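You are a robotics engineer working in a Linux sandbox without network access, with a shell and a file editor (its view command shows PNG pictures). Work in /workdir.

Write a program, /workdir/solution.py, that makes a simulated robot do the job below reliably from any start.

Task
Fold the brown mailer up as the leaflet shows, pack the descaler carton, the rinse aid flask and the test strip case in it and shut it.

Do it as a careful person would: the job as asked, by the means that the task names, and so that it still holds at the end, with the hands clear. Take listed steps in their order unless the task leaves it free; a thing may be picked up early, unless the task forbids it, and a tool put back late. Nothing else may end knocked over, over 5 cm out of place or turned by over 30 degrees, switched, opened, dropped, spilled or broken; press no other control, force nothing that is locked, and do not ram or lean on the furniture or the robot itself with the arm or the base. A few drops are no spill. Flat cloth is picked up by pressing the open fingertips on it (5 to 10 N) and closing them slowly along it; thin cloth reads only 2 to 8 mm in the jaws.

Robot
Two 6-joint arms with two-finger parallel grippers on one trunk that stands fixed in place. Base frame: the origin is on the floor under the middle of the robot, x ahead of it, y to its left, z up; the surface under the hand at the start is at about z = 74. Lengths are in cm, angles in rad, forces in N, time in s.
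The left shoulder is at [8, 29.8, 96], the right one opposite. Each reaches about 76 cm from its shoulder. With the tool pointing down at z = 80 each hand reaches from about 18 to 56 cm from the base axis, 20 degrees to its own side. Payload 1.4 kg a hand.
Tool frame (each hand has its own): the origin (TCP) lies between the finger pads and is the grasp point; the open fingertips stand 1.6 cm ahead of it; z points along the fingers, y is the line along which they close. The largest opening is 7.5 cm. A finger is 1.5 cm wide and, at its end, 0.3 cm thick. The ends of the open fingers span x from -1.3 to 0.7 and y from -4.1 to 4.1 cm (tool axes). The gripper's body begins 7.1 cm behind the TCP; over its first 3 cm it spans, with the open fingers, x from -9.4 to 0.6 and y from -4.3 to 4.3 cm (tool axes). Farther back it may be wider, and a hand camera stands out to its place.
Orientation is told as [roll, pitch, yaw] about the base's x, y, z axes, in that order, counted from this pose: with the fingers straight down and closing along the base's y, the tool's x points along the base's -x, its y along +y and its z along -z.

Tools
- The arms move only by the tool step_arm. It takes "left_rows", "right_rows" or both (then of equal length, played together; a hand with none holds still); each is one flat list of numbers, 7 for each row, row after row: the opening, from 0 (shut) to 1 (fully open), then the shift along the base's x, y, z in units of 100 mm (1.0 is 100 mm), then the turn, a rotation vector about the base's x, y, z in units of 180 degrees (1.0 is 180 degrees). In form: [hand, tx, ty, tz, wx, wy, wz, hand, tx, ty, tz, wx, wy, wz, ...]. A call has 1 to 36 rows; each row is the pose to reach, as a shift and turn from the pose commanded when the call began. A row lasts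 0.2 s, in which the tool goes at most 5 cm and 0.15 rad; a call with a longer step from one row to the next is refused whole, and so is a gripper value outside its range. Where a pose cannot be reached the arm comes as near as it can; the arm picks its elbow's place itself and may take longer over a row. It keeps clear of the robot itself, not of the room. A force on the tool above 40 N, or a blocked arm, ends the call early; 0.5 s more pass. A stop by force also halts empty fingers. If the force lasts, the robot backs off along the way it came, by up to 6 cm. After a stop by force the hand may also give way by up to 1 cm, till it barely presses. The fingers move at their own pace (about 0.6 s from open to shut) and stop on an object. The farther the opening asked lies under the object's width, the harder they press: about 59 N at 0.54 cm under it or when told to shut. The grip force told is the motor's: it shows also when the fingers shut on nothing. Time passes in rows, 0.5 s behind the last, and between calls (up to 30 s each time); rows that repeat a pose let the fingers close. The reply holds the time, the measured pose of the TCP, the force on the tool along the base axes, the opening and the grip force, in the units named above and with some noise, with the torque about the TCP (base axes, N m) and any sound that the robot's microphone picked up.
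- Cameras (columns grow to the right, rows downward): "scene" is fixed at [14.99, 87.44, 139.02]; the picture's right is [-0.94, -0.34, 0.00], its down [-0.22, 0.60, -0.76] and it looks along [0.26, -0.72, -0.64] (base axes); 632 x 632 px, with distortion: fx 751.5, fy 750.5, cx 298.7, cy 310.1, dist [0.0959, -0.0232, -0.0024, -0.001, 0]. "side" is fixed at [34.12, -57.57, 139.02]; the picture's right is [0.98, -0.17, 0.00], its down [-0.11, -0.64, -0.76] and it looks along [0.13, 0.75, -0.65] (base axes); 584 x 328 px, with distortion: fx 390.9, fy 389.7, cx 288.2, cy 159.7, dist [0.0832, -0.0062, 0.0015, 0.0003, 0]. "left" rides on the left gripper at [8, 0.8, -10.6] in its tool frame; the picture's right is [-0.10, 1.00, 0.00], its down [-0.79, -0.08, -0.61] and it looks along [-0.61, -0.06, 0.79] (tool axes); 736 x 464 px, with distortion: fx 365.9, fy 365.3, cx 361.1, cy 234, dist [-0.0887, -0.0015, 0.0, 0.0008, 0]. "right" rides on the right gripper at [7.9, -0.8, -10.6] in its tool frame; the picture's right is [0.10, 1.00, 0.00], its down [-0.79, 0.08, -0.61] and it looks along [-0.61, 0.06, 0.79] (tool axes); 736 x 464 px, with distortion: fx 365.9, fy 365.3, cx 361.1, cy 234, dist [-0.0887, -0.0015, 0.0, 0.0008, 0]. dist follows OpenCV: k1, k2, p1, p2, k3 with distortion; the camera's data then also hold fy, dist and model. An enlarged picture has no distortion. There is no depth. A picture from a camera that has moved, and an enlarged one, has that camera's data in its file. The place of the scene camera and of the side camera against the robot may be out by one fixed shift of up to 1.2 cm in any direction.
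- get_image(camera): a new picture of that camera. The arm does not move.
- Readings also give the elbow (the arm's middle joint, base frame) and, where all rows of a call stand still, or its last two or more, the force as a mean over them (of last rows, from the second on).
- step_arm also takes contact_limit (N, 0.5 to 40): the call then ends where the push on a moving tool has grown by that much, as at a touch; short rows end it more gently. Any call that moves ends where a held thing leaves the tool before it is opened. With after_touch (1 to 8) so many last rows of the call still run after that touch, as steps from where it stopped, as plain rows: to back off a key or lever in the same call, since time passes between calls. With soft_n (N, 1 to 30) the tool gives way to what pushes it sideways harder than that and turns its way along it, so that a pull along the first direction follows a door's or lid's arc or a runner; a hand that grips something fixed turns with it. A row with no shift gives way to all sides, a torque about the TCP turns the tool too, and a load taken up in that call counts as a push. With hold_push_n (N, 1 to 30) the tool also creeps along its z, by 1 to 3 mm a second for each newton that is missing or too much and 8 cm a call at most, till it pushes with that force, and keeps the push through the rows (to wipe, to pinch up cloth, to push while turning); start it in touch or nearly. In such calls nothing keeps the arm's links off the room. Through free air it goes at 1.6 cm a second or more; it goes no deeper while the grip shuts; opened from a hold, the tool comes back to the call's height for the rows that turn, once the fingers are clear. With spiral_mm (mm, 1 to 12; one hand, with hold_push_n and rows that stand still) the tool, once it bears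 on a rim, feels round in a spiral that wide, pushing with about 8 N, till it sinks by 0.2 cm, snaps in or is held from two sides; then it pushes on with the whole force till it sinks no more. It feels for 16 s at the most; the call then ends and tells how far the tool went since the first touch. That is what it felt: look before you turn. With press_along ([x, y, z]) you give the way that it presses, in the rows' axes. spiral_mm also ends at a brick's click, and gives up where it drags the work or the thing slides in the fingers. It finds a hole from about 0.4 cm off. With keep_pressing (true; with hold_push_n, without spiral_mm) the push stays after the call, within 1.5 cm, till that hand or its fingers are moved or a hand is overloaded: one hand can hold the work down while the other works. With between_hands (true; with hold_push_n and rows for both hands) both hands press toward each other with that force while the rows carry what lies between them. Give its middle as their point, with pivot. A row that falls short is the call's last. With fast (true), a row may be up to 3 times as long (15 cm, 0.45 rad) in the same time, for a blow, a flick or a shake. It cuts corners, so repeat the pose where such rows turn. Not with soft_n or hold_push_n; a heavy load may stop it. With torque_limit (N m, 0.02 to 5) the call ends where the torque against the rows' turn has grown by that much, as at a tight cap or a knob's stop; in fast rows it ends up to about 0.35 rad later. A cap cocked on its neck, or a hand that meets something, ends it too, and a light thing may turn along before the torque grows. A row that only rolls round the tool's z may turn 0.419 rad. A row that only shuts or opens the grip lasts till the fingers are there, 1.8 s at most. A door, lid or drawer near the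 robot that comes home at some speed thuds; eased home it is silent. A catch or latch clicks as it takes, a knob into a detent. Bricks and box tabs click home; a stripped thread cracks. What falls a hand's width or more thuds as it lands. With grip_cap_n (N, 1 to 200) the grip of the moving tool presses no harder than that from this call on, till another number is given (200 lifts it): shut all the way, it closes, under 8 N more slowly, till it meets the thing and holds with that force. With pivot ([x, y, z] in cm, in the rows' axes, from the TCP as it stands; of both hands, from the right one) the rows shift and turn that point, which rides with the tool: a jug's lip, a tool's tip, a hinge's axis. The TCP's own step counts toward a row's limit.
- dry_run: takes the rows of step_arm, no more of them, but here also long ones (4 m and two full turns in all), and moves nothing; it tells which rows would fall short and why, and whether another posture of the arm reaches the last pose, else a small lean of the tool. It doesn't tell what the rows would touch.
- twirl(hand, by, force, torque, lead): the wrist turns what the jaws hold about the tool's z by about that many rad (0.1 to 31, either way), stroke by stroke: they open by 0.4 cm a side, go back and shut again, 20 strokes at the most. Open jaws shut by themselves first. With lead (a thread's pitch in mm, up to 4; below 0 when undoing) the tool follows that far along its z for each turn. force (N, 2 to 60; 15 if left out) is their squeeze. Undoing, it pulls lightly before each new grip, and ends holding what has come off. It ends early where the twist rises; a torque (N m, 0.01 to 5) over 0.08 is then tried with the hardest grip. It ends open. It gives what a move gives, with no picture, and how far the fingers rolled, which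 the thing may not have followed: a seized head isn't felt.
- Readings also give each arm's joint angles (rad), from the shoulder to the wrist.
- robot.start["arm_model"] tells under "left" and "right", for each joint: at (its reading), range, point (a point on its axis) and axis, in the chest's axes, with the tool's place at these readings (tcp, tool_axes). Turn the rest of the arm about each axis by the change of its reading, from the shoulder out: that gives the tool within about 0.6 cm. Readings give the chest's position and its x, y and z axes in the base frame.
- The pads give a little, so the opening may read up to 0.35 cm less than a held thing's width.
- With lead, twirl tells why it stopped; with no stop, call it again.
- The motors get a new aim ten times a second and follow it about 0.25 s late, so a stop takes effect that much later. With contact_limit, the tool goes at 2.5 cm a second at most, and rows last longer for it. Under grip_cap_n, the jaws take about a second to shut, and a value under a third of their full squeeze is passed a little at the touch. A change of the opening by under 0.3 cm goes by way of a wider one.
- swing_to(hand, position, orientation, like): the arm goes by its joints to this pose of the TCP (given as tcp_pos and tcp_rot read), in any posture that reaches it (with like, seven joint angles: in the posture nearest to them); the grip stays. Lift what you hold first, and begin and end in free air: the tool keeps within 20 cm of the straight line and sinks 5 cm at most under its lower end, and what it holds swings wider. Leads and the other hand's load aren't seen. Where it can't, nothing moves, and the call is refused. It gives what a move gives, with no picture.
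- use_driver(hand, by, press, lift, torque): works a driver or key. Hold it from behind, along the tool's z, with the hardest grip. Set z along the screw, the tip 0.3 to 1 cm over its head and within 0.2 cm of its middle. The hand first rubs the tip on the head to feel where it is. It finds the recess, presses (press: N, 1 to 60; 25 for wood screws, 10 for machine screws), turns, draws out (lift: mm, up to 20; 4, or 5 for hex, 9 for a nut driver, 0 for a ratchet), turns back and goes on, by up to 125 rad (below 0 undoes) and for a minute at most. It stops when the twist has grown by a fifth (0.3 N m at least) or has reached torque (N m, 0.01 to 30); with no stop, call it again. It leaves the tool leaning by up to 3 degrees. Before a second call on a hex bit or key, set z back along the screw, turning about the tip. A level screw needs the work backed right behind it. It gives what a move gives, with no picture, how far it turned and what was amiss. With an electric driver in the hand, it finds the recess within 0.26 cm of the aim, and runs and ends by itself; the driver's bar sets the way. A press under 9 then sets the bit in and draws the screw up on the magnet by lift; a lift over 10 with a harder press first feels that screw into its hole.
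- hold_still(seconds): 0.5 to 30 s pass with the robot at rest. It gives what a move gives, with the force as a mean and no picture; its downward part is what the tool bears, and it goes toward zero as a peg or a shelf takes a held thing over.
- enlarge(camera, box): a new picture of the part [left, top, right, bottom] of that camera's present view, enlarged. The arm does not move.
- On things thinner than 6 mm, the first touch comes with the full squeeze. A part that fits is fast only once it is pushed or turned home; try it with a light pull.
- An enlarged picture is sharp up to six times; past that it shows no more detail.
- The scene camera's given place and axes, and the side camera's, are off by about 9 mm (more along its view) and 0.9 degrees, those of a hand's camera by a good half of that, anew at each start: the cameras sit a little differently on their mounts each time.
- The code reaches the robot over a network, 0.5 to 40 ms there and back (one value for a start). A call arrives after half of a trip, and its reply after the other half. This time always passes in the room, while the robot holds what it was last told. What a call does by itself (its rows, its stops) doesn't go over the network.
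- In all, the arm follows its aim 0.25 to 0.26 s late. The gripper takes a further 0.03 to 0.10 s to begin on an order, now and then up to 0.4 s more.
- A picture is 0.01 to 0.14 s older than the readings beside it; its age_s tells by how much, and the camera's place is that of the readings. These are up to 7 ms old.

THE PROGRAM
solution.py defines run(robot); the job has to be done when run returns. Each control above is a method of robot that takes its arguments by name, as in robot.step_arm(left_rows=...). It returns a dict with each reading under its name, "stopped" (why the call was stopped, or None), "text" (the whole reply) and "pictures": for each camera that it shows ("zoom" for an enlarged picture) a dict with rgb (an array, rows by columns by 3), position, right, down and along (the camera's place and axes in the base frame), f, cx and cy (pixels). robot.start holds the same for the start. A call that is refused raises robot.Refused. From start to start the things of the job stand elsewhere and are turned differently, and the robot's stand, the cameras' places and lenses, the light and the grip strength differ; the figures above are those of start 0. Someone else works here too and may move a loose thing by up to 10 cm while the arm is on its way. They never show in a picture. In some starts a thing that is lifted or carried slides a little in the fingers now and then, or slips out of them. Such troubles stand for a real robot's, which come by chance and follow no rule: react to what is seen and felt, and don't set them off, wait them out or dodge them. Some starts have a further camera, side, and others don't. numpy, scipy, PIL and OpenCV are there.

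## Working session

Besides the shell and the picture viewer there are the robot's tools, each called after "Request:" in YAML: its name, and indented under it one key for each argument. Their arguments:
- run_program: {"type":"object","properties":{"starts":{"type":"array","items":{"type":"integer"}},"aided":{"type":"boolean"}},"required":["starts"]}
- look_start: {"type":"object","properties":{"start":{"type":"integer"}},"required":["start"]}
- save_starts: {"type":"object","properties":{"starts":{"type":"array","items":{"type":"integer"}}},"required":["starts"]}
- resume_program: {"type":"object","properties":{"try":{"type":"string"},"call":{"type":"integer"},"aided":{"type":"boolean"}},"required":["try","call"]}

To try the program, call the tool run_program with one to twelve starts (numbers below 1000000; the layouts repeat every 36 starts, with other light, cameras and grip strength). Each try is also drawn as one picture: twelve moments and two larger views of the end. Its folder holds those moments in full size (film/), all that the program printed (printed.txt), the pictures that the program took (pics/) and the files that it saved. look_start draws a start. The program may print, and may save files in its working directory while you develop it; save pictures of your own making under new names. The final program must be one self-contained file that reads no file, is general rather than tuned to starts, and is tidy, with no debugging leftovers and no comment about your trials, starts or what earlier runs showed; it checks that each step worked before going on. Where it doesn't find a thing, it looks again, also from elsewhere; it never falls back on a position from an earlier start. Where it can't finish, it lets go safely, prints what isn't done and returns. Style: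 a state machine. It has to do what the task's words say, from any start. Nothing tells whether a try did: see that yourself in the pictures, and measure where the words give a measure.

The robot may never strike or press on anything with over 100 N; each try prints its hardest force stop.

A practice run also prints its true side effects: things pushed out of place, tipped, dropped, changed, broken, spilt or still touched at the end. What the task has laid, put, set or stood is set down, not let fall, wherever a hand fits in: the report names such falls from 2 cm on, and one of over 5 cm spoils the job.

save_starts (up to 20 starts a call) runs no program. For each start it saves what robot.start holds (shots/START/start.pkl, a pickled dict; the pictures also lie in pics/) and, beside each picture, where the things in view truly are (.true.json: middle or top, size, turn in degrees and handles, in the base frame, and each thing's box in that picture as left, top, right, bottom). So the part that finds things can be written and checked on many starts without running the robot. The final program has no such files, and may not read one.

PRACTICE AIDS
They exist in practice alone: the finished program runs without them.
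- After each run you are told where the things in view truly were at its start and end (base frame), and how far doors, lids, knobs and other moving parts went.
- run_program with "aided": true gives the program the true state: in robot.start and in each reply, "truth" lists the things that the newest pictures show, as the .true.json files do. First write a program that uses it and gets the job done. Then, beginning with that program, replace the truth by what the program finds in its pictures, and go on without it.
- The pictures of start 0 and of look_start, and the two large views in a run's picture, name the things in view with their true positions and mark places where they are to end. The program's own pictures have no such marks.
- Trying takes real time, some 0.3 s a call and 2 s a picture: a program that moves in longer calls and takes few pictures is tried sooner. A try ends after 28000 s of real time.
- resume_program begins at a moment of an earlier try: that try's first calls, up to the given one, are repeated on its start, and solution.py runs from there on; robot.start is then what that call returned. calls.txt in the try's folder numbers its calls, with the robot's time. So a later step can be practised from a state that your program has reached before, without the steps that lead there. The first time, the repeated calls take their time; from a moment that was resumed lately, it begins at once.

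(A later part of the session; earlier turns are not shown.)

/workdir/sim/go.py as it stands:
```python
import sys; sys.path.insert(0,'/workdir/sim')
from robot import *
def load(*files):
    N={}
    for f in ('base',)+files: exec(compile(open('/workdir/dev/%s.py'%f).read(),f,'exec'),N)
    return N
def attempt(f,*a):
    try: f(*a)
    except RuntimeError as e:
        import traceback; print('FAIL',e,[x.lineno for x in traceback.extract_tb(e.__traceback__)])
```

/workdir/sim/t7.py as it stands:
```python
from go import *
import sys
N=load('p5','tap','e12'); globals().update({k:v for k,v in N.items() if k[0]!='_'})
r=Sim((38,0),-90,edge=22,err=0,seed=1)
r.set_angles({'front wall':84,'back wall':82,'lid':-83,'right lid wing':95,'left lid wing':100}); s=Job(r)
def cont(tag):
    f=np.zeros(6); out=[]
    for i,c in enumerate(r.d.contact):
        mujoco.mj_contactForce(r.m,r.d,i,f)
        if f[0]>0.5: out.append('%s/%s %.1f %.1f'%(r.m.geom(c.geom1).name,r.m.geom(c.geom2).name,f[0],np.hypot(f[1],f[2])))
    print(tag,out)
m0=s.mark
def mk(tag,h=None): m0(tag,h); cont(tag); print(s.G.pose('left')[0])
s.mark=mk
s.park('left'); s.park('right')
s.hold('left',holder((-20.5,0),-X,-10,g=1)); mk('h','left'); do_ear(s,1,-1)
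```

```bash
cd /workdir; cat src/f_moves*
```

```text
# --------------------------------------------------------------------- moves
# A move is a dict of named paths in the mailer's frame.  It begins with 'over', a
# pose in free air from which the hand looks once more, and ends with 'leave'.
# k is +1 for the right side and -1 for the left.

# For each flap that is lifted from the table: a point on its crease, the way to its
# free edge, its length and the crease's stiffness in N m per rad.
FLAPS = {
    'front': (vec(0, -HALF_DEPTH, 0), -Y, WALL, 0.38),
    'right wing': (vec(8.72, 18.3, 0), X, 6.0, 0.19),
    'left wing': (vec(-8.72, 18.3, 0), -X, 6.0, 0.19),
    'right inner': (vec(17.41, 0, 0), X, 6.89, 0.2),
    'left inner': (vec(-17.41, 0, 0), -X, 6.89, 0.2),
}
SIDE_LEAN = 22
PROPPED = 87
LOWEST_SLOPE = 27
PINCHED_AT = 68
TUCKED_IN = 163
CRANK_HOLD = (-5.5, -2.4)


def key_poses(move):
    return [path[i] for path in move.values() for i in sorted({0, len(path) // 2, len(path) - 1})]


def crease_moment(stiffness, angle):
    return stiffness * (0.47 * angle + 5) * DEG


def gazing(place, target):
    """The pose at a place from which the hand's camera has a clear view of a target."""
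    axes = DOWN
    for _ in range(3):
        sight = target - (place + axes @ vec(8, 0, -10.6))
        axes = aim(sight, Z) @ turn(Y, 21)
    return Pose(place, axes, FULL_WIDTH)


def holding(spot, tail, lean, width=FULL_WIDTH, push=25, brace=0 * X):
    """Fingertips pin a flat panel to the table; `brace` slants the push."""
    def at(up, force=0):
        return tips_at(vec(*spot, CARD + up), -Z, tail, width, force * (brace - Z), lean=lean)

    return {'over': [at(9)], 'down': [at(0.8)], 'press': [at(0, 3), at(0, 3), at(0, push)], 'leave': [at(0), at(1.5), at(10)]}


def prying(flap, along, tail, lean, top):
    """One fingertip pins a flap near its crease and the other scrapes up to its edge; then the hand tips it up."""
    hinge, outward, length, _ = FLAPS[flap]
    inset = max(length + 0.7 - FULL_WIDTH, -0.5)
    wide = length + 0.7 - inset
    pin = hinge + along * cross(Z, outward) + inset * outward + CARD * Z

    def at(angle, width, up=0.0, push=0, on_edge=0.0):
        force = push * (0.22 * sin(lean) * tail - Z)
        pose = tips_at(pin + up * Z, -way(outward, angle + 90), tail, width, force, -outward, lean)
        pose.torque += cross(0.07 * outward, -on_edge * Z)
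        return pose

    def pinched(angle, on_edge):
        span = length - inset * cos(angle)
        return at(angle, span, 0, 21, on_edge).opened(span - 1)

    return {'over': [at(-2, wide, 6)],
            'down': [at(-2, wide, 0.9)],
            'press': [at(-2, wide, 0, 3), at(-2.3, wide, 0, 21, 2)],
            'close': [pinched(-2.3, 2)],
            'lift': [pinched(angle, -angle / 20) for angle in np.linspace(0, top, 5)[1:]],
            'leave': [at(top, FULL_WIDTH, 0, 21), at(top, FULL_WIDTH, 0.3, 2), at(top - 4, FULL_WIDTH, 2),
                      at(top / 2, FULL_WIDTH, 6)]}


def wedging(flap, along, tail, lean, tilt, rest, top):
    """A finger goes under a flap's raised edge, lifts it and pushes it over to the angle `top`."""
    hinge, outward, length, stiffness = FLAPS[flap]
    shut = tilt > 22
    hinge = hinge + along * cross(Z, outward) + 0.3 * shut * outward
    radius, full, slope = length - 1.2, 0.0 if shut else FULL_WIDTH, 90 - tilt

    def on_face(angle, radius, width, force=(0, 0, 0)):
        point = hinge + radius * way(outward, angle) + CARD / 2 * (Z + way(outward, angle - 90) * min(1, angle / 60))
        return tips_at(point, -way(outward, slope), tail, width, force, outward, lean)

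    def at(angle):
        push = crease_moment(stiffness, angle) * 100 / (length if angle < slope else radius)
        inward = np.interp(angle, (30, 70, 100, 140), (5.5, 3, 2.5, 1))
        force = (push * way(outward, angle + 90) - inward * way(outward, angle)) * (angle > rest - 3)
        width = np.interp(angle, (20, 80), (full, 0.4 * full))
        if angle >= slope:
            return on_face(angle, radius, width, force)
        bite = np.interp(angle, (35, 70), (length * sin(10) - 0.3, 1.2))
        point = hinge + CARD / 2 * Z + length * way(outward, angle) - bite * way(outward, slope - 12 * shut)
        return tips_at(point, -way(outward, slope), tail, width, force, outward, lean)

    start = max(rest, 11)
    beside = on_face(0, length + 1, full).raised(0.55) if rest < 22 else at(start).shifted(1.5 * outward)
    return {'over': [beside.raised(6)],
            'down': [beside],
            'meet': [at(start).loaded(), at(start)],
            'fold': [at(angle) for angle in np.linspace(start, top, int((top - start) / 11) + 2)[1:]],
            'back': [at(angle) for angle in np.linspace(top, 98, 4)[1:]] + [at(88).loaded()],
            'leave': [at(88).drawn(6.5).opened(4.5)]}


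def gripping(point, fingers, tail, lean, width=4.0):
    """The jaws come down on either side of a standing panel and shut on it."""
    grip = tips_at(point, fingers, tail, lean=lean)
    return {'over': [grip.drawn(6.5).opened(width)], 'down': [grip.opened(width)], 'shut': [grip],
            'leave': [grip, grip.opened(3), grip.opened(3), grip.drawn(6.5).opened(3)]}


def flap_gripping(mailer, flap, along, angle, end, lean):
    """The jaws near the edge of a standing flap, as if it stood at this angle; the tail points to one end of its crease."""
    hinge, outward, length, _ = FLAPS[flap]
    local, i, across = mailer.moved(Frame(0, 0, 0)), INDEX[flap], cross(Z, outward)
    point = local.origins[i] + local.axes[i] @ (hinge + along * across + (length - 2.4) * outward) - TABLE * Z
    axes = local.folded({flap: angle}).axes[i]
    return gripping(point, -axes @ outward, axes @ across * end, lean)


def cranking(lean):
    """The hand carries the level lid up and forward by its right wing, which folds the back wall."""
    stem = way(X, 95)
    move = gripping(vec(8.72, 16.3, CARD / 2) + 2.0 * stem, -stem, Y, lean, 4.5)
    lid_crease = vec(0, HALF_DEPTH + WALL, CARD / 2)

    def at(wall, lid, down, effort):
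        top = lid_hinge(wall)
        pose = move['shut'][0].turned(turn(X, lid), lid_crease, top - lid_crease)
        force = 9.0 * effort * way(Y, wall + 90) - down * way(Y, wall)
        about_holder = (CRANK_HOLD[0] - 8.72) / 100 * force[1]
        return pose.loaded(force, at=top + 8.72 * X, torque=vec(-0.29 * effort, 0, about_holder))

    last = at(86, 4, 0, 0)
    move.update(
        fold=[at(*stage) for stage in ((15, 0, 0, 0.3), (30, 0, 0, 0.48), (50, 0, 0, 0.7), (70, 0, 2, 0.9), (90, 0, 4, 1),
                                       (110, 3, 5, 1.05), (125, 6, 5, 1.1), (136, 9, 4, 1.12), (145, 11, 3, 1.17))],
        back=[at(*stage) for stage in ((132, 10, 3, 0.75), (118, 8, 2, 0.5), (104, 6, 1, 0.3), (88, 4, 0, 0.1))],
        leave=[last.opened(3.75), last.opened(3.75), last.drawn(7).opened(3.75)])
    return move


def ear_pose(k, j, wall, ear, lean, width=0.0, radius=3.4, height=4.6, facing=None):
    """The jaws astride an ear from above; j is +1 for the back wall and -1 for the front."""
    def along(wall, ear):
        return k * X * cos(ear) + way(j * Y, wall + 90) * sin(ear)

    point = vec(k * 9.49, j * HALF_DEPTH, CARD / 2) + radius * along(wall, ear) + height * way(j * Y, wall)
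    upright = max(wall, 84)
    return tips_at(point, -way(j * Y, upright), -j * along(upright, ear if facing is None else facing), width, lean=lean)


def ear_twisting(k, j, wall, rest):
    """The hand grips an ear from above and turns it well past square."""
    top, lean, start = (149, 30, max(rest, 0)) if j > 0 else (155, 0, max(rest, 22))

    def at(ear, effort):
        return ear_pose(k, j, 89, ear, lean).loaded(torque=j * k * -effort * crease_moment(0.128, ear) * way(j * Y, 89))

    first = ear_pose(k, j, wall, rest, lean, 3.4, 3.2, facing=start).shifted(0.2 * (j < 0) * (rest < 22) * -Y)
    free = ear_pose(k, j, 89, 92, lean, 1.9)
    return {'over': [first.raised(7)],
            'down': [first],
            'shut': [ear_pose(k, j, max(wall, 82), start + 8, lean, width) for width in (2.25, 0)],
            'fold': [at(ear, 1) for ear in np.linspace(start + 20, top, 12)],
            'back': [at(ear, (ear - 90) / 70) for ear in np.linspace(top, 92, 6)[1:]],
            'leave': [free, free, free.raised(7)]}


def propping(k, wall, ear):
    """The hand holds a back ear and turns it so that the back wall stands upright."""
    grip = ear_pose(k, 1, wall, ear, SIDE_LEAN, height=4.4)
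    held = grip.turned(turn(X, PROPPED - wall), vec(0, HALF_DEPTH, CARD / 2))
    free = held.opened(2.25)
    return {'over': [grip.opened(3).raised(7)], 'down': [grip.opened(3)], 'shut': [grip],
            'press': [held, held.loaded(-14 * Z)], 'leave': [held, free, free, free.raised(8)]}


def wall_gripping(k, y, height, lean, push):
    """The hand grips a finished side wall and presses it to the table."""
    move = gripping(vec(k * 9.48, y, height), -Z, Y, lean, 3.0)
    grip = move['shut'][0]
    move['press'] = [grip.loaded(-push * Z, at=vec(k * 9.48, y, height))]
    return move


def fork(k, x, z, tilt, width, inward=0, down=0):
    """The tip of the outer finger at (x, z), with the hand tilted outward, bearing on the side wall's top."""
    pose = tips_at(vec(k * x, -0.4, z), -way(k * X, 90 - tilt), Y, width, jaw=k * X, lean=SIDE_LEAN)
    return pose.loaded(vec(-k * inward, 0, -down), at=vec(k * 9.4, -0.4, 7))


def side_rolling(k, outer, bend):
    """The fingers lift a side wall by its edge, push it upright, sweep its inner half in over the ears and press its top down.

    `outer` is the angle of the outer wall and `bend` that between it and the inner wall.
    """
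    outward = k * X

    def edge(outer, bend):
        return (vec(k * 10.12, -0.4, CARD / 2) + WALL * way(outward, outer) + 0.68 * way(outward, outer + bend / 2)
                + 6.89 * way(outward, outer + bend) + CARD / 2 * way(outward, outer + bend - 90))

    def lifting(outer, more, preload):
        force = 1.0 * way(outward, outer + bend + more + 90) - preload * way(outward, outer + (bend + more) / 2)
        bite = np.interp(bend, (12, 40), (0.9, 1.8)) * way(outward, max(70, outer + bend + more))
        return tips_at(edge(outer, bend + more) - bite, -way(outward, 58), Y, 0, force, lean=SIDE_LEAN)

    def leading(x, z, inward=0, down=0):
        return fork(k, x + 3 * cos(45), z - 3 * sin(45), 45, 3, inward, down)

    if outer > 16:
        start = meet = leading(max(18, k * edge(outer, bend)[0] + 1.5), 6.5)
        lift = []
    else:
        meet = lifting(0, 0, 2.5)
        start = meet.shifted(1.4 * outward - 0.1 * Z)
        lift = [lifting(*stage) for stage in ((4, 12, 2), (12, 19, 1), (22, 22, 0.7), (33, 23, 0.5), (46, 22, 0.5))]
    return {'over': [start.raised(6)],
            'down': [start],
            'meet': [meet],
            'sweep': lift + [leading(*stage) for stage in (
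                (18, 7), (15, 7.3, 1.5), (12, 8.7, 2), (9.3, 8.8, 3, 0.5), (8.5, 8.4, 5, 4), (7.9, 7.9, 4, 6))],
            'bend': [fork(k, 10, z, 45, 3, 2, down) for z, down in ((5, 8), (4.2, 10))],
            'press': [fork(k, 10, z, 45, 3, 2, down) for z, down in ((3.5, 14), (3.4, 17))],
            'upright': [fork(k, 10, 3.6, 24, 3.2, 1, 2), fork(k, 10.6, 2.8, -8, 3.2)],
            'leave': [fork(k, 11, 2.4, 0, 2.8), fork(k, 11, 9.5, 0, 2.8)]}


def side_locking(k, push):
    """The jaws shut on a rolled side wall and slide down it till its tabs snap into the slots."""
    def at(x, z, down=0, width=0.0):
        return fork(k, x, z, -8, 1.6, 0, down).opened(width)

    return {'shut': [at(10.6, 2.8, 4)], 'loosen': [at(10.6, 2.6, 7)], 'slide': [at(10.7, 1.7, push)],
            'open': [at(10.7, 1.7, 0, width) for width in np.linspace(0.6, 2.3, 9)]}


def side_seating(k):
    """Shut fingertips press a side wall's top home."""
    def at(z, push=0):
        return tips_at(vec(k * 9.3, -0.4, z), -Z, Y, 0, -push * Z, lean=SIDE_LEAN)

    return {'over': [at(10)], 'down': [at(8.2)], 'press': [at(7.5, 3), at(7.3, 17)], 'leave': [at(7.3), at(12)]}


def item_grip(name, end, lean, skew=0, along=0):
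    """In an item's own frame, the jaws across it; the gripper's long side points to the given end."""
    size = ITEMS[name][0]
    grip = tips_at(vec(-end * (along + lean / 25), 0, size[2] - 1.25), -Z, turn(Z, skew) @ X * end, lean=max(lean, 0))
    grip = grip.turned(turn(grip.axes[:, 1], -min(lean, 0)), grip.place + 1.3 * grip.axes[:, 2])
    wide = grip.opened(FULL_WIDTH)
    return {'over': [wide.raised(7)], 'near': [wide.raised(2.2)], 'down': [wide], 'shut': [grip]}


def dragging(name, toward, slope, distance):
    """In an item's own frame, two fingertips reach behind it and pull it in the given direction."""
    behind = np.abs(toward) @ ITEMS[name][0] / 2 + 1.9
    hook = tips_at(-behind * toward + 0.6 * Z, -way(toward, slope), Z, 3.0)
    pulled = hook.shifted(distance * toward)
    return {'over': [hook.shifted(2 * toward + 6 * Z)], 'near': [hook.raised(3)], 'down': [hook],
            'pull': [hook.toward(pulled, 0.5), pulled], 'leave': [pulled.shifted(-toward + Z), pulled.raised(7)]}


def lid_hinge(wall):
    return vec(0, HALF_DEPTH, CARD / 2) + WALL * way(Y, wall)


def lid_point(wall, lid, tuck=0, radius=0, out=0):
    """A point on the tuck flap, or with a radius below 0 on the lid; `lid` is the lid's angle to the table."""
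    return lid_hinge(wall) + LID_DEPTH * way(Y, lid) + radius * way(Y, lid + tuck) + out * way(Y, lid + tuck - 90)


def tuck_creasing(wall, rest, tuck_rest, lean):
    """The jaws take the tuck flap by its free edge and bend it well past square."""
    def at(lid, tuck, width=0.0, effort=0.0):
        pose = tips_at(lid_point(wall, lid, tuck, 3.7), -way(Y, max(LOWEST_SLOPE, lid + tuck)), X, width, lean=lean)
        return pose.loaded(-0.6 * effort * way(Y, lid + 90), at=lid_point(wall, lid), torque=0.2 * effort * X)

    first, last = at(rest, tuck_rest, 5), at(max(rest, 17), 64, 3)
    before = first.shifted(4.5 * way(Y, rest + tuck_rest))
    return {'over': [before.raised(4)],
            'down': [before, first],
            'shut': [at(rest + 3, max(tuck_rest, 10), 2.5), at(rest + 5, max(tuck_rest, 17))],
            'fold': [at(*stage) for stage in ((16, 45, 0, 0.7), (21, 67, 0, 0.9), (24, 90, 0, 1), (26, 113, 0, 1.1))],
            'back': [at(22, 88, 0, 0.5), last.opened(0)],
            'leave': [last, last, last.drawn(6)]}


def corner_pinching(wall, rest, tuck_rest, lean):
    """One fingertip bends the tuck flap in till it meets the wings and the other closes on the lid behind it.

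    Held so, the lid is swung till the flap is inside the front wall.
    """
    def at(lid, tuck, spare, effort, out=CARD / 2):
        slope = max(LOWEST_SLOPE, lid + tuck / 2 - 90)
        point, back, outside = lid_point(wall, lid, tuck, 4.6, out), way(Y, slope - 90), way(Y, lid - 90)
        span = (lid_point(wall, lid, out=CARD / 2) - point) @ outside / max(0.05, back @ outside)
        pose = tips_at(point, -way(Y, slope), X, min(FULL_WIDTH, span + spare), jaw=-back, lean=lean)
        return pose.loaded(effort * lid_push(wall, lid, point), at=point)

    def swung(lid):
        pose = pinch.turned(turn(X, lid - top), lid_hinge(wall))
        tips = pose.place + 1.6 * pose.axes[:, 2]
        return pose.loaded(lid_push(wall, lid, tips), at=tips)

    top = max(PINCHED_AT, rest + 25)
    first, pinch = at(rest, tuck_rest, 1.5, 0, 1.0), at(top, 115, 0, 1).opened(4)
    return {'over': [first.drawn(5)],
            'down': [first],
            'fold': [at(rest + (top - rest) * part, tuck_rest + (112 - tuck_rest) * more, 1.2, more)
                     for part, more in ((0.3, 0.2), (0.58, 0.48), (0.82, 0.76), (1, 1))],
            'shut': [pinch],
            'swing': [swung(lid) for lid in np.linspace(top, TUCKED_IN, int((TUCKED_IN - top) / 15) + 2)[1:]],
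            'leave': lid_pressing(wall, TUCKED_IN, 5, lean)['press']}


def lid_push(wall, lid, point):
    """A force at a point that bends the lid's crease and holds the box down."""
    lever = (point - lid_hinge(wall)) * (0, 1, 1)
    moment, inward = (np.interp(lid, (70, 110, TUCKED_IN), values) for values in ((11, 13, 16), (4, 3.5, 0.5)))
    return (moment * cross(X, lever) / norm(lever) - inward * lever) / norm(lever)


def lid_pressing(wall, rest, pinch, lean):
    """From a pinch of this width, the finger on the tuck flap lifts off and the one on the lid presses it home."""
    def at(lid, slope, width, push, out=CARD / 2):
        point = lid_point(wall, lid, 0, -0.93 * pinch, out)
        return tips_at(point, -way(Y, slope), X, width, -push * Z, Y, lean)

    return {'over': [at(rest, 90, FULL_WIDTH, 0, 6)],
            'down': [at(rest, 90, FULL_WIDTH, 0, 1)],
            'lift': [at(rest + 3, 116, pinch + 0.6, 4), at(rest + 6, 102, pinch + 1.2, 5), at(rest + 9, 90, pinch + 2.5, 5)],
            'press': [at(175, 90, FULL_WIDTH, 6), at(180, 90, FULL_WIDTH, 8), at(181, 90, FULL_WIDTH, 11)],
            'leave': [at(180, 90, FULL_WIDTH, 0, out) for out in (0.3, 2, 8)]}
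```

```bash
cd /workdir; cat src/h_crew*; cat src/e_arm*
```

```text
# ---------------------------------------------------------- moving and looking

LOOKOUTS = ((30, 24, 100), (28, 34, 99), (25, 44, 98), (22, 52, 100))


def locate(views, guess, shapes, reach, doubted=()):
    """The fit of the mailer to the views.

    `shapes` are the crease angles that it may have by now, `reach` is how far it may
    have slid, and the `doubted` creases may stand at any angle.
    """
    def fitted(mailer, slide, loose):
        creases = np.where(np.abs(mailer.angles) > 1, 2.5, 0.3)
        creases[[INDEX[name] for name in loose]] = 10
        return Fit(views, mailer, vec(1, 1, 3) * slide, creases, [0.05, 0.05, 0.05, 0.12, 0.12, 0.12])

    loose = sorted({name for shape in shapes for name in shape})
    fit = fitted(guess, reach, loose)
    fit.align([0, 1, 2], vec(0.4, 0.4, 1.5) * reach, 3 + int(np.log2(reach)))
    fit.refine()
    if shapes:
        placed = fit.mailer()
        chosen = max((placed.folded(shape) for shape in shapes), key=lambda mailer: fitted(mailer, 1, ()).full_score(0 * fit.change))
        fit = fitted(chosen, 1, loose)
        fit.refine((8, 6, 4, 3, 3))
    if doubted:
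        fit = fitted(fit.mailer(), 1, doubted)
        for name in doubted:
            fit.scan(name, np.arange(-16, 112, 8))
        fit = fitted(fit.mailer(), 1, loose)
        fit.refine((8, 6, 4, 3, 3))
    return fit


class Crew(Arms):
    """Takes the hands round the mailer and keeps track of it."""

    def __init__(self, robot):
        super().__init__(robot)
        self.mailer = None
        self.shapes, self.views = [], []
        self.releases = {}

    def body(self, hand):
        return balls(hand, self.pose(hand), self.joints(hand))

    def clearances(self, hand, pose, other):
        q = joints_for(hand, pose)
        if joint_room(q) < -0.02:
            return np.full(6, -99.0)
        body = balls(hand, pose, q)
        load = [(*(pose.place + pose.axes @ vec(x, 0, 1)), 3) for x in (-2.5, 2.5) if hand == self.laden]
        return vec(self.mailer.room(np.vstack([body, *load])), gap(body, other) - 2.8, platform_room(body) - 0.3,
                   table_room(body) - 2, pose.place[2] - TABLE - 4.5, 60 - (body[:, 0] + body[:, 3]).max())

    def route(self, hand, goal):
        """A path through free air to the goal, or None."""
        start, other = self.goal(hand), self.body(OTHER[hand])
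        if joint_room(joints_for(hand, goal)) < 0:
            return None
        needed = np.minimum(1.5, np.minimum(*(self.clearances(hand, pose, other) for pose in (start, goal))) - 0.3)
        needed[1] = max(needed[1], 0)
        home = Pose(vec(32, -26 * SIGN[hand], 99), DOWN, goal.width)
        for via, height in product(([], [home]), (0, 84, 88, 93, 98, 104)):
            first, last = (pose.raised(max(0, height - pose.place[2])) for pose in (start, goal))
            stops = [stop for stop in (start, first, *via, last, goal) if joint_room(joints_for(hand, stop)) > -0.02]
            path = [pose for a, b in zip(stops, stops[1:]) if norm(a.place - b.place) > 0.01 for pose in joint_path(hand, a, b)]
            if all((self.clearances(hand, pose, other) >= needed).all() for pose in path):
                return path or [goal]
        return None

    def reach(self, hand, goal):
        path = self.route(hand, goal)
        if path is None and OTHER[hand] not in self.releases:
            self.park(OTHER[hand], LOOKOUTS[2:])
            path = self.route(hand, goal)
        if path is None:
            raise Setback(f'the {hand} hand finds no way')
        self.play({hand: path}, step=4.4, swing=7.7, hold=1, free=True)

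    def park(self, hand, places=LOOKOUTS, avoid=None):
        """Takes a hand to a place from which it sees the mailer, clear of some balls."""
        middle = self.mailer.frame.points((0, 5, 0))
        for (x, y, z), part in product(places, (0, 0.25, 0.5, 1)):
            ahead = vec(x + 22, -y * SIGN[hand], TABLE)
            pose = gazing(vec(x, -y * SIGN[hand], z), middle + (ahead - middle) * part)
            if ease(hand, [pose])[0] > 0 and (avoid is None or gap(balls(hand, pose), avoid) > 6):
                if norm(self.goal(hand).place - pose.place) < 1 and norm(turn_of(self.goal(hand).axes @ pose.axes.T)) < 15:
                    return
                path = self.route(hand, pose)
                if path:
                    self.play({hand: path}, step=4.4, swing=7.7, hold=1, free=True)
                    return

    def park_both(self):
        for hand in sorted(HANDS, key=lambda hand: self.goal(hand).place[2], reverse=True):
            self.park(hand)

    def look(self, cameras, reach=1.0, doubted=()):
        """Brings the mailer's pose and creases up to date; returns whether it was seen clearly."""
        self.views, fits = [self.view(camera) for camera in cameras], []
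        for each in (reach, 3 * reach, 9 * reach):
            fit = locate(self.views, self.mailer, self.shapes, each, doubted)
            fits.append((fit.share(), fit.mailer()))
            if fits[-1][0] > 0.72:
                break
        share, mailer = max(fits, key=lambda fit: fit[0] - 0.05 * (fit is not fits[0]))
        if share > 0.6:
            self.mailer, self.shapes = mailer, []
        return share > 0.6

    def expect(self, changes, *others):
        """Notes the crease angles that a step should leave, and those that it may leave if it fails."""
        self.mailer = self.mailer.folded(changes)
        self.shapes = [changes, *others] * bool(others)

    def do(self, hand, path, **manner):
        self.play({hand: self.mailer.frame.poses(path)}, **manner)

    def follow(self, hand, path, hinge=None):
        """Takes a loaded hand along a path, allowing at each pose for what it is off.

        Round a hinge that runs along the mailer's x, the hand gives way along the radius.
        """
        frame, arm, given = self.mailer.frame, self.arm[hand], 0.0
        for pose in path:
            radius = 0 * X if hinge is None else (pose.place - hinge) * (0, 1, 1)
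            radius = frame.axes @ radius / max(norm(radius), 1)
            self.play({hand: [frame.pose(pose).moved(given * radius)]}, step=1)
            off = self.error(hand) @ radius
            arm.goal, given = arm.goal.moved(-off * radius), given - off
            self.trim(hand, 0.5)

    def go_over(self, hand, move, frame):
        if OTHER[hand] not in self.releases:
            swept = np.vstack([balls(hand, pose) for pose in frame.poses(key_poses(move)) if joints_for(hand, pose) is not None])
            if gap(self.body(OTHER[hand]), swept) < 6:
                self.park(OTHER[hand], avoid=swept)
        self.reach(hand, frame.pose(move['over'][0]))

    def begin(self, hand, move):
        self.approach(hand, move)
        self.descend(hand, move)

    def approach(self, hand, move):
        """Takes the hand over the place of a move and looks once more."""
        planned = self.mailer.frame
        self.go_over(hand, move, planned)
        if not (self.look([hand]) or OTHER[hand] in self.releases or self.look([OTHER[hand]])):
            raise Setback('the mailer is not seen clearly')
        if not self.mailer.frame.near(planned, 2.5, 7):
            raise Setback('the mailer lies elsewhere now')

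    def descend(self, hand, move):
        self.releases[hand] = self.mailer.frame.poses(move['over'][::-1])
        self.do(hand, move['over'] + move['down'], hold=1, free=True)
        self.settle(hand)

    def hold(self, hand, move):
        """Sets a hand to hold the mailer till it is told to let go."""
        self.begin(hand, move)
        self.releases[hand] = self.mailer.frame.poses(move['leave'])
        if 'shut' in move:
            self.shut_on(hand, move['shut'])
        self.do(hand, move['press'], step=0.4 if 'shut' not in move else 1)

    def shut_on(self, hand, path):
        self.do(hand, path, hold=3)
        if self.width(hand) < 0.08:
            raise Setback(f'the {hand} hand has missed the card')

    def back_off(self, hand):
        """Opens the jaws a little, and takes them off whatever they touch and above the mailer."""
        self.releases.pop(hand)
        self.arm[hand].cap, self.arm[hand].bias = FULL_GRIP, np.zeros(6)
        pose = self.pose(hand).opened(min(FULL_WIDTH, self.width(hand) + 2))
        path = [pose, pose, pose.drawn(3)] + [pose.drawn(5).raised(up) for up in (4, 8, 12) if pose.place[2] + up < 94]
        self.play({hand: list(takewhile(lambda pose: joint_room(joints_for(hand, pose)) > -0.02, path))}, step=1.5)

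    def let_go(self, hand, path=None):
        """Takes the hand off the mailer, along this path or the one that was kept for it."""
        kept = self.releases.pop(hand)
        self.arm[hand].cap, self.arm[hand].bias = FULL_GRIP, np.zeros(6)
        self.play({hand: self.mailer.frame.poses(path) if path else kept}, step=1.5)
# ---------------------------------------------------------------------- arms

FRICTION = vec(0.25, 1.3, 0.9, 0.9, 0.6, 0.6) * DEG
NEAR_ENOUGH = vec(0.06, 0.08, 0.08, 0.15, 0.15, 0.4) * DEG
LARGEST_BIAS = vec(2, 2, 2, 5, 5, 3) * DEG
FULL_GRIP = 200


def rows_between(start, end, step, swing):
    """The number of rows in which no row moves more than `step`, turns more than `swing` or adds over 4 N."""
    needs = (norm(end.place - start.place) / step, norm(turn_of(end.axes @ start.axes.T)) / swing,
             norm(end.force - start.force) / 4)
    return max(1, int(np.ceil(max(needs) - 1e-6)))


def subdivided(starts, paths, step, swing):
    """The hands' paths, cut into rows that are played together."""
    rows, last = {hand: [] for hand in paths}, dict(starts)
    for poses in zip(*paths.values()):
        count = max(rows_between(last[hand], pose, step, swing) for hand, pose in zip(paths, poses))
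        for hand, pose in zip(paths, poses):
            rows[hand] += [last[hand].toward(pose, (i + 1) / count) for i in range(count)]
            last[hand] = pose
    return rows


class Arm:
    """Turns the poses that a hand is to take into orders that allow for its soft, rubbing joints."""

    def __init__(self, hand):
        self.hand = hand
        self.goal = self.told = None
        self.cap = self.told_cap = FULL_GRIP
        self.lag = np.array([-FRICTION, FRICTION])
        self.heading, self.bias = np.zeros(6), np.zeros(6)

    def order(self, offsets):
        q = joints_for(self.hand, self.goal)
        q = q + joint_torques(self.hand, q, self.goal) / STIFFNESS + self.bias - offsets
        q += self.lag.mean(0) + (self.lag[1] - self.lag[0]) / 2 * self.heading
        return pose_at(self.hand, np.clip(q, LOWER + 0.003, UPPER - 0.003), self.goal.width)

    def advance(self, pose, offsets):
        moved = joints_for(self.hand, pose) - joints_for(self.hand, self.goal)
        self.heading = np.clip(self.heading + np.clip(moved / (0.15 * DEG), -1, 1), -1, 1)
        self.goal = pose
        return self.order(offsets)

    def learn(self, before, after):
        """Notes how far each joint trails its order; `before` and `after` are readings around a free move."""
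        trail = joints_for(self.hand, self.told) - after
        for j in np.flatnonzero((np.abs(self.heading) > 0.99) & (np.abs(trail) < 2.5 * DEG)):
            side, sign = int(self.heading[j] > 0), self.heading[j]
            if (after[j] - before[j]) * sign > 0.1 * DEG or (trail[j] - self.lag[side, j]) * sign > 0:
                self.lag[side, j] += 0.6 * (trail[j] - self.lag[side, j])


class Arms:
    """Both arms and the cameras, in true coordinates."""

    def __init__(self, robot):
        self.robot = robot
        self.reading = robot.start
        self.calibration = Calibration()
        self.arm = {hand: Arm(hand) for hand in HANDS}
        self.clicks, self.laden = 0, None

    def read_joints(self, hand):
        return np.delete(self.reading[hand + '_joint angles'], 2)

    def joints(self, hand):
        return self.read_joints(hand) + self.calibration.offsets[hand]

    def width(self, hand):
        return self.reading[hand + '_gripper_width']

    def pose(self, hand):
        return pose_at(hand, self.joints(hand), self.width(hand))

    def goal(self, hand):
        return self.arm[hand].goal

    def error(self, hand):
        return self.goal(hand).place - self.pose(hand).place

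    def bearing(self, hand):
        return self.reading[hand + '_force'][2] > 8

    def call(self, control, **arguments):
        try:
            self.reading = getattr(self.robot, control)(**arguments)
        except self.robot.Refused as refusal:
            raise Setback(f'a call was refused: {refusal}') from refusal
        self.clicks += self.reading['text'].count('click')

    def wait(self, seconds):
        self.call('hold_still', seconds=seconds)

    def restart(self, hand, width):
        """Orders the arm to the pose that it reads, so that its order is known again, and makes that its goal."""
        arm, place, turned = self.arm[hand], self.reading[hand + '_tcp_pos'], self.reading[hand + '_tcp_rot']
        arm.told = Pose(place, Rotation.from_euler('xyz', turned).as_matrix() @ DOWN, min(width, FULL_WIDTH))
        self.relax(hand)
        self.call('swing_to', hand=hand, position=list(place), orientation=list(turned),
                  like=list(self.reading[hand + '_joint angles']))

    def relax(self, hand):
        """Makes the pose that the hand is in its goal, without load."""
        arm = self.arm[hand]
        arm.goal = pose_at(hand, np.clip(self.joints(hand), LOWER + 0.01, UPPER - 0.01), arm.told.width)
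        arm.heading, arm.bias = np.zeros(6), np.zeros(6)

    def play(self, paths, step=2.5, swing=6.0, hold=0, free=False):
        """Moves the hands along their paths; `hold` repeats the last row and `free` says that nothing is touched."""
        rows = subdivided({hand: self.goal(hand) for hand in paths}, paths, step, swing)
        if any(joint_room(joints_for(hand, pose)) < -0.03 for hand in rows for pose in rows[hand]):
            raise Setback('a pose is out of reach')
        before = {hand: self.read_joints(hand) for hand in rows}
        for hand, poses in rows.items():
            rows[hand] = [self.arm[hand].advance(pose, self.calibration.offsets[hand]) for pose in poses]
            rows[hand] += rows[hand][-1:] * hold
        self.send(rows)
        for hand in rows if free else ():
            self.arm[hand].learn(before[hand], self.read_joints(hand))

    def send(self, rows):
        """Sends orders, and takes them up again where a call ends only because something left the fingers."""
        while any(rows.values()):
            rows = subdivided({hand: self.arm[hand].told for hand in rows}, rows, 4.8, 8.3)
            arguments = {'grip_cap_n': arm.cap for arm in map(self.arm.get, rows) if arm.cap != arm.told_cap}
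            for hand, poses in rows.items():
                told = self.arm[hand].told
                arguments[hand + '_rows'] = [float(value) for pose in poses[:36] for value in (
                    min(1.0, max(0.0, pose.width / FULL_WIDTH)), *((pose.place - told.place) / 10),
                    *(turn_of(pose.axes @ told.axes.T) / 180))]
            self.call('step_arm', **arguments)
            for hand, poses in rows.items():
                self.arm[hand].told, self.arm[hand].told_cap = poses[:36][-1], self.arm[hand].cap
            done = self.after_stop(rows) if self.reading['stopped'] or 'out of reach' in self.reading['text'] else 36
            rows = {hand: poses[done:] for hand, poses in rows.items()}

    def after_stop(self, rows):
        """A stop voids both arms' orders.  Returns the number of rows that need not be sent again."""
        stopped, slip = self.reading['stopped'], re.search(r'stopped in row (\d+).*left the tool', self.reading['text'])
        if not slip or self.laden:
            for hand in HANDS if stopped else rows:
                self.restart(hand, self.arm[hand].told.width if hand not in rows else self.width(hand))
            raise Setback('an arm was stopped' if stopped else 'an arm fell short')
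        done = int(slip.group(1)) - 1
        for hand, arm in self.arm.items():
            kept = arm.told, arm.goal, arm.heading, arm.bias
            self.restart(hand, rows[hand][done].width if hand in rows else arm.told.width)
            order, arm.goal, arm.heading, arm.bias = kept
            if hand not in rows and norm(arm.goal.force) > 0:
                self.send({hand: [order]})
        return done

    def settle(self, hand, tolerance=0.15):
        """Brings a free hand to its goal against the joints' friction, or just above what it touches there."""
        arm = self.arm[hand]
        for _ in range(4):
            if self.bearing(hand):
                self.play({hand: [arm.goal.raised(0.3)]}, hold=1)
                continue
            if norm(self.error(hand)) < tolerance:
                break
            before = self.read_joints(hand)
            off = joints_for(hand, arm.goal) - self.joints(hand)
            arm.heading = np.where(np.abs(off) > NEAR_ENOUGH, np.sign(off), arm.heading / 2)
            self.send({hand: [arm.order(self.calibration.offsets[hand])] * 2})
            arm.learn(before, self.read_joints(hand))

    def trim(self, hand, gain):
        """Allows in later orders for a part of what a loaded hand is off its goal."""
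        arm = self.arm[hand]
        off = joints_for(hand, arm.goal) - self.joints(hand)
        arm.bias = np.clip(arm.bias + gain * off, -LARGEST_BIAS, LARGEST_BIAS)

    def view(self, camera):
        """A camera's picture with its true pose and the robot masked."""
        view = View(self.robot.get_image(camera=camera)['pictures'][camera])
        if camera in HANDS:
            view.hand, view.joints = camera, self.read_joints(camera)
            view.place, view.axes = self.calibration.camera(camera, view.joints)
        view.mask_robot(camera, {hand: self.pose(hand) for hand in HANDS}, {hand: self.joints(hand) for hand in HANDS}, 4)
        return view
```

```bash
cd /workdir; cat src/g_plan*; cat dev/lids.py; cat /tmp/t7.py; ls sim dev
```

```text
# ------------------------------------------------------------------ planning

Choice = namedtuple('Choice', 'score hand move swept')
HAND_GAP = 3.5
LIFTED = 5.5
HANDLES = ('front', 'right wing', 'left wing')
BUILDING_PLACE = Frame(39.5, 0, -90)
SHUTTING_PLACE = Frame(37.5, 5, -10)


def ranked(options, frame, mailer, skip=()):
    """Of options (hand, move, cost) in a frame, those that the arms can do, best first."""
    choices = []
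    for hand, move, cost in options:
        score, swept = ease(hand, frame.poses(key_poses(move)))
        if score > 0:
            choices.append(Choice(score - cost - max(0, 0.5 - mailer.room(swept, skip)) / 2, hand, move, swept))
    return sorted(choices, key=lambda choice: -choice.score)


def best(choices, what):
    if not choices:
        raise Setback(f'no hand can {what}')
    return choices[0]


def paired(workers, holders, frame, across=0 * X):
    """The best pair of a working and a holding hand that keep clear of each other, in a list.

    A holder does best where it is not set off from the worker in the direction `across`.
    """
    top, found = -np.inf, []
    for hand in HANDS:
        others = [holder for holder in holders if holder.hand != hand]
        bodies = np.array([balls(other.hand, frame.pose(other.move['press'][0])) for other in others]).reshape(-1, 4)
        merits = vec(*(other.score for other in others))
        places = vec(*(other.move['press'][0].place @ across for other in others))
        for worker in (worker for worker in workers if worker.hand == hand and others):
            scores = np.minimum(worker.score, merits) + 0.2 * (worker.score + merits)
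            if scores.max() <= top:
                break
            apart = (cdist(bodies[:, :3], worker.swept[:, :3]) - worker.swept[:, 3]).min(1) - bodies[:, 3]
            room = apart.reshape(len(others), -1).min(1)
            scores -= np.abs(places - worker.move['down'][0].place @ across) / 25 + np.maximum(0, 6 - room) / 5
            scores[room < HAND_GAP] = -np.inf
            if scores.max() > top:
                top, found = scores.max(), [(worker, others[scores.argmax()])]
    return found


def plan_sightings(hand, target, count=6):
    """Poses from which a hand's camera sees the table round a target, as unlike one another as may be."""
    ahead = (target - arm_base(hand)) * (1, 1, 0)
    distance, ahead = norm(ahead), ahead / norm(ahead)
    target = target - np.clip(distance - 40, 0, 14) * ahead
    poses = [gazing(target - back * turn(Z, swing) @ ahead + up * Z, target)
             for swing, back, up in product((-85, -45, 0, 45, 85), (7, 14, 21, 28), (20, 26))]
    poses = [pose for pose in poses if ease(hand, [pose])[0] > 0.5]
    joints, chosen = np.array([joints_for(hand, pose) for pose in poses]), [0]
    while len(chosen) < min(count, len(poses)):
        chosen.append(cdist(joints, joints[chosen]).min(1).argmax())
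    return [poses[i] for i in sorted(chosen, key=lambda i: joints[i, 5])]


def flap_approaches(flap):
    """The hands, the places along a flap and the sides for the gripper's tail from which it may be worked."""
    across = cross(Z, FLAPS[flap][1])
    return product(HANDS, (-7, -3.5, 3.5, 7) if flap == 'front' else (0,), (across, -across))


def plan_prying(mailer, flap):
    options = ((hand, prying(flap, along, tail, lean, top), abs(lean) / 60 + (35 - top) / 20)
               for hand, along, tail in flap_approaches(flap) for lean, top in product((-14, 0, 12, 22, 30), (26, 30, 35)))
    return best(ranked(options, mailer.frame, mailer, [flap]), 'lift the ' + flap)


def plan_holding(mailer, flap, hands, spots, push):
    """Ways to pin the mailer at some spots, clear of a flap that is being folded over."""
    options = ((hand, holding(spot, turn(Z, angle) @ X, lean, FULL_WIDTH, push), abs(lean) / 200)
               for hand, spot, angle, lean in product(hands, spots, range(0, 360, 45), (-20, 0, 15, 24, 32)))
    passing = [mailer.folded({flap: angle}) for angle in (110, 130, 150)]
    return [holder for holder in ranked(options, mailer.frame, mailer) if min(each.room(holder.swept) for each in passing) > 0]


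def plan_wedging(mailer, flap):
    """A hand that folds the front wall or a wing, and one that holds the panel next to it."""
    outward = FLAPS[flap][1]
    if flap == 'front':
        top, push, spots = 149, 25, product((-7, -3.5, 0, 3.5, 7), (2, 3.3))
    else:
        top, push, spots = 168, 18, product(vec(-3, -5.5, -7.8) * outward[0], (14.5, 17.5, 20))
    options = ((hand, wedging(flap, along, tail, lean, tilt, mailer[flap], top),
                abs(lean) / 100 + max(0, 20 - tilt + 12 * (tilt > 22)) / 50)
               for hand, along, tail in flap_approaches(flap) for lean, tilt in product((-15, 0, 15, 28), (0, 10, 20, 25, 32)))
    workers = ranked(options, mailer.frame, mailer, [name for name in NAMES if flap in name])
    holders = plan_holding(mailer, flap, sorted({OTHER[worker.hand] for worker in workers}), spots, push)
    return best(paired(workers, holders, mailer.frame, cross(Z, outward)), 'fold the ' + flap)


def first_flap(mailer):
    """The flap that is best folded where the blank lies, to serve as its handle."""
    def merit(flap):
        try:
            choices = plan_prying(mailer, flap), *plan_wedging(mailer.folded({flap: 10}), flap)
        except Setback:
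            return -9
        return min(choice.score for choice in choices) + 0.4 * (flap == 'front')

    if mailer['front'] > LIFTED or merit('front') > 0.65:
        return 'front'
    return next((flap for flap in HANDLES if mailer[flap] > LIFTED), None) or max(HANDLES, key=merit)


def plan_cranking(mailer):
    workers = ranked((('right', cranking(lean), abs(lean - 20) / 80) for lean in (8, 16, 24, 32)),
                     mailer.frame, mailer, ['right wing', 'lid'])
    holders = ranked((('left', holding(CRANK_HOLD, turn(Z, angle) @ X, 30, 0.6, 29, 0.13 * Y), 0) for angle in (5, 15)),
                     mailer.frame, mailer.folded({'back': 135, 'lid': -126}))
    return best(paired(workers, holders, mailer.frame), 'fold the back wall')


def carrying_frames(mailer, goal, far):
    """The frames on the mailer's way to a goal, bent toward the robot where it would reach beyond x = far."""
    count = int(max(abs(wrap(goal.yaw - mailer.frame.yaw)) / 6, norm(goal.origin - mailer.frame.origin) / 1.5)) + 2
    frames = [mailer.frame.toward(goal, part) for part in np.linspace(0, 1, count)]
    reach = [np.vstack(mailer.moved(frame).outline())[:, 0].max() for frame in frames]
    far = max(far, reach[0], reach[-1])
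    return [Frame(frame.origin[0] - max(0, x - far), frame.origin[1], frame.yaw) for frame, x in zip(frames, reach)]


def handles(mailer):
    """The grips by which the mailer may be carried, each with its cost and the panels that it may touch."""
    if mailer['right outer'] > 80:
        for hand, side, lean in product(HANDS, HANDS, (0, 15, 30)):
            yield (hand, wall_gripping(SIGN[side], 0, 4.4, lean, 0), abs(lean - 15) / 60), [name for name in NAMES if side in name]
        return
    for flap in [flap for flap in HANDLES if mailer[flap] > 65]:
        ways = product((-4, 4), [mailer[flap]]) if flap == 'front' else product([0], (mailer[flap], 90))
        for hand, (along, angle), end, lean in product(HANDS, ways, (1, -1), (0, 15, 30, -15)):
            yield (hand, flap_gripping(mailer, flap, along, angle, end, lean), abs(lean) / 60 + 0.3 * (flap != 'front')), [flap, 'lid']


def plan_carrying(mailer, frames):
    """The grip that carries the mailer farthest along the frames, and those that it passes."""
    plans = []
    for option, skip in handles(mailer):
        passed = list(takewhile(bool, (ranked([option], frame, mailer.moved(frame), skip) for frame in frames)))
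        if len(passed) > 1:
            swept = np.vstack([choices[0].swept for choices in passed[::3] + passed[-1:]])
            plans.append((Choice(min(choices[0].score for choices in passed), *option[:2], swept), frames[:len(passed)]))
    return best(sorted(plans, key=lambda plan: -len(plan[1]) - 3 * plan[0].score), 'move the mailer')


def plan_lid(mailer, hand, make, what):
    """The lean at which a hand's move on the lid goes best, and that move."""
    moves = {lean: make(mailer['back'], mailer.lid, mailer['tuck'], lean) for lean in (8, 16, 22, 28, 35)}
    options = [(hand, move, abs(lean - 15) / 50) for lean, move in moves.items()]
    chosen = best(ranked(options, mailer.frame, mailer, NAMES), what).move
    return next((lean, move) for lean, move in moves.items() if move is chosen)


def cells(points):
    return (points[..., :2] - GRID[0, 0, :2]) / CELL


def room_map(shapes):
    """For each cell of the grid, the distance to the nearest of some convex shapes."""
    canvas = np.ones(GRID.shape[:2], np.uint8)
    for corners in shapes:
        cv2.fillConvexPoly(canvas, cv2.convexHull((cells(corners) * 8).astype(np.int32)), 0, shift=3)
    return np.minimum(cv2.distanceTransform(canvas, cv2.DIST_L2, 5) * CELL, 50)


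def item_rim(name, frame):
    """Points round an item, with room for the flask's cap."""
    half = ITEMS[name][0] / 2 + 1.9 * X * name.endswith('flask')
    return frame.points(np.array(list(product((-1, -0.5, 0, 0.5, 1), (-1, 1), (0,)))) * half)


class Table:
    """The part of the table that may be used, as a map of the distance from its border."""

    def __init__(self, views, shapes):
        corners = np.vstack(shapes)
        low, high = corners.min(0), corners.max(0)
        self.far = max(60, high[0])
        self.flat_place = Frame(np.clip(self.far - 29, 31.5, 38.5), 0, -90)
        votes = sum(bare_table(view, GRID.reshape(-1, 3)) for view in views).reshape(GRID.shape[:2])
        usable = ((votes > 0) | (room_map(shapes) < 2.5)).astype(np.uint8)
        usable = cv2.morphologyEx(usable, cv2.MORPH_CLOSE, np.ones((3, 3)))
        usable &= ((GRID >= (max(18, low[0] - 4), low[1] - 8, 0)) & (GRID <= (self.far, max(34, high[1] + 2), 99))).all(2)
        self.room = cv2.distanceTransform(usable, cv2.DIST_L2, 5) * CELL

    def room_while_flat(self, blank, flap):
        """For each cell, how far it lies outside what the blank and the hands will need if this flap is folded first."""
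        carried = blank.folded({flap: 90})
        swept = [corners for frame in carrying_frames(carried, self.flat_place, self.far) for corners in carried.moved(frame).outline()]
        worked = blank.outline([flap]) + Mailer(self.flat_place).outline(['left wing', 'right wing'])
        return np.minimum.reduce([room_map(swept) - 1.5, room_map(worked) - 4.2, room_while_building(carried)])


def room_while_building(mailer):
    """For each cell, how far it lies outside what the mailer and the hands need at the building place."""
    placed = mailer.moved(BUILDING_PLACE)
    worked = ['base'] + ['front'] * (mailer['front'] < 60) + [side + ' inner' for side in HANDS]
    return np.minimum(room_map(placed.outline()) - 1.5, room_map(placed.outline(worked)) - 4.2)


def in_the_way(name, frame, room):
    return lookup(room, cells(item_rim(name, frame))[None]).min() < 0


def plan_packing(name, frame, mailer, floor):
    """Grips on an item from which it can be laid in the box, each with its path from beside the box into it."""
    plans = []
    options = [(hand, item_grip(name, end, lean), abs(lean - 12) / 60) for hand, end, lean in product(HANDS, (1, -1), (10, 18, 27))]
    for choice in ranked(options, frame, mailer):
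        grip, k = choice.move['shut'][0], SIGN[choice.hand]
        laid = grip.turned(turn(Z, 0 if grip.axes[0, 0] * k > 0 else 180), shift=vec(0, 0.5, floor))
        laying = {'beside': [laid.shifted(vec(k * 18, 0, 3.2 - floor))],
                  'over': [laid.shifted(vec(k * x, 0, 9 - floor)) for x in (17, 0)], 'down': [laid.raised(0.3)]}
        plans += [(choice._replace(score=min(choice.score, end.score)), end)
                  for end in ranked([(choice.hand, laying, 0)], mailer.frame, mailer, NAMES)]
    return sorted(plans, key=lambda plan: -plan[0].score)


def free_spots(name, frame, room):
    """Frames at which the item lies where the map has room, nearest first."""
    centres = GRID[::3, ::3].reshape(-1, 3)
    spots = []
    for yaw in range(0, 180, 30):
        rims = centres[:, None] + item_rim(name, Frame(0, 0, yaw)) - TABLE * Z
        for centre, spare in zip(centres, lookup(room, cells(rims)).min(1)):
            if spare > 0:
                spots.append((norm(centre - frame.origin) - 3 * min(spare, 2), Frame(*centre[:2], yaw)))
    return [spot for _, spot in sorted(spots, key=lambda spot: spot[0])]


def plan_picking(name, frame, mailer):
    options = [(hand, item_grip(name, end, lean, skew, along), abs(lean) / 100 + abs(skew) / 40 + along / 4)
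               for hand, end, lean, skew, along in product(HANDS, (1, -1), (-20, 0, 15, 30, 44), (0, 14, -14), (0, 1))]
    return ranked(options, frame, mailer)


def plan_shifting(name, frame, grips, table, room, others):
    """One of these grips, and a spot out of the way where the item can be set down; or None.

    Spots from which it can be packed directly come first, and wide margins before narrow ones.
    """
    grips = sorted((grip for hand in HANDS for grip in [grip for grip in grips if grip.hand == hand][:4]), key=lambda grip: -grip.score)
    for slack, packable in ((0, True), (1.2, True), (0.6, False), (2.2, False)):
        free = np.minimum(np.minimum(room, room_map(others) - 4) + slack, table.room - 0.5)
        for spot, grip, flip in product(free_spots(name, frame, free)[:400], grips, (0, 180)):
            goal = Frame(*spot.origin[:2], spot.yaw + flip)
            if ease(grip.hand, goal.poses(key_poses(grip.move)))[0] > 0.3:
                if not packable or any(plan[0].score > 0.3 for plan in plan_packing(name, spot, Mailer(BUILDING_PLACE), CARD)):
                    return grip, goal
    return None


def plan_dragging(name, frame, mailer):
    """A pull that brings an item nearer to an arm."""
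    options = []
    for hand, aside, slope in product(HANDS, (0, 20, -20, 40, -40), (48, 55, 65)):
        inward = (arm_base(hand) - frame.origin) * (1, 1, 0)
        toward = frame.axes.T @ turn(Z, aside) @ inward / norm(inward)
        distance = np.clip(norm(inward) - 44, 5, 16)
        passed = frame.points(np.outer(np.linspace(0, distance, 4), toward))
        blocked = max(0, 5 - mailer.distances(passed).min())
        options.append((hand, dragging(name, toward, slope, distance), abs(aside) / 80 + blocked / 3 + norm(inward) / 30))
    return best(ranked(options, frame, mailer), 'reach the ' + name)
"""offline lid regression: lids.py [crease] ; cases of finger friction and frame error"""
from st import *
import re
from multiprocessing import Pool
CASES=[(mu,n) for mu in eval(os.environ.get('MU','(0.62,)')) for n in ((0,0,0,0),(0.3,0.4,2,0.3),(-0.3,-0.4,-2,0.3),(0.3,0.4,-2,-0.3),(0,-0.4,2,-0.3))]
def one(case):
    mu,n=case; N=make(); tag='%g_%s'%(mu,'_'.join(map(str,n))); log='/tmp/lid_%s.txt'%tag
    exec(os.environ.get('SET',''),N)
    more={'right lid wing':95,'left lid wing':float(os.environ.get('LW',102)),'lid':-77}
    crease='crease' in sys.argv
    if not crease: more.update({'tuck flap':60,'lid':-70})
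    S,j=stage(N,'built',(37.5,5),-10,more=more,log=log,noise=np.array(n[:3]),mu_f=mu)
    N['TABLE']=74+n[3]; j.look(()); j.packed=list(N['ITEMS']); j.story=[]
    if crease: j.step(('crease_tuck',)); j.look(())
    r=j.step(('tuck_in',))
    if r==('recover',): j.step(r)
    j.wait(2); m=j.true_mailer(); t=open(log).read(); t=t[t.find('STATE tuck_in'):]
    ws=re.findall(r'(?:follow|tuck_in):\d+ l .*? w([\d.]+)',t)
    return '%-26s %s | %s | (%.1f %.1f %.0f) lid %.0f K%.0f'%(tag,'!' if r==('recover',) else ' ',' '.join(w[:3] for w in ws[3:]),*m.frame.origin[:2],m.frame.yaw,m.lid,m['tuck'])
if __name__=='__main__':
    with Pool(2) as p:
        for l in p.imap(one,CASES): print(l,flush=True)
from st import *
N=make(); N['OPT'].update(fine=['tuck_in']); n=eval(sys.argv[1])
S,j=stage(N,'built',(37.5,5),-10,more={'right lid wing':95,'lid':-70,'tuck flap':60},log='/tmp/o.txt',noise=np.array(n[:3]),mu_f=0.8)
N['TABLE']=74+n[3]; j.look(()); j.packed=list(N['ITEMS']); j.story=[]; S.frames=[]
j.step(('tuck_in',)); print([f[2][-22:] for f in S.frames])
S.frames=[S.frames[i] for i in eval(sys.argv[2])]; S.film('view/s.png',views=((-90,0),),cols=5,W=300,H=260,span=30,at=(0,4,12))
dev:
base.py
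build.py
draw.py
e1.py
e10.py
e11.py
e12.py
e13.py
e14.py
e15.py
e16.py
e17.py
e18.py
e19.py
e2.py
e20.py
e21.py
e22.py
e23.py
e24.py
e25.py
e26.py
e27.py
e28.py
e29.py
e3.py
e30.py
e31.py
e32.py
e33.py
e34.py
e4.py
e5.py
e6.py
e7.py
e8.py
e9.py
ed.py
f1.py
folds.py
hooks.py
ideal.py
kin.py
ld.py
lg
lids.py
mk.py
mont.py
p1.py
p2.py
p3.py
p4.py
p5.py
survey.py
t.py
tap.py
v1.py
vb.py
x1.py

sim:
cal.py
fing.py
go.py
lay.py
model.py
model_old.py
off.py
outline.py
robot.py
run
st.py
t1.py
t10.py
t11.py
t12.py
t2.py
t3.py
t4.py
t5.py
t6.py
t7.py
t8.py
t9.py
top.py
```

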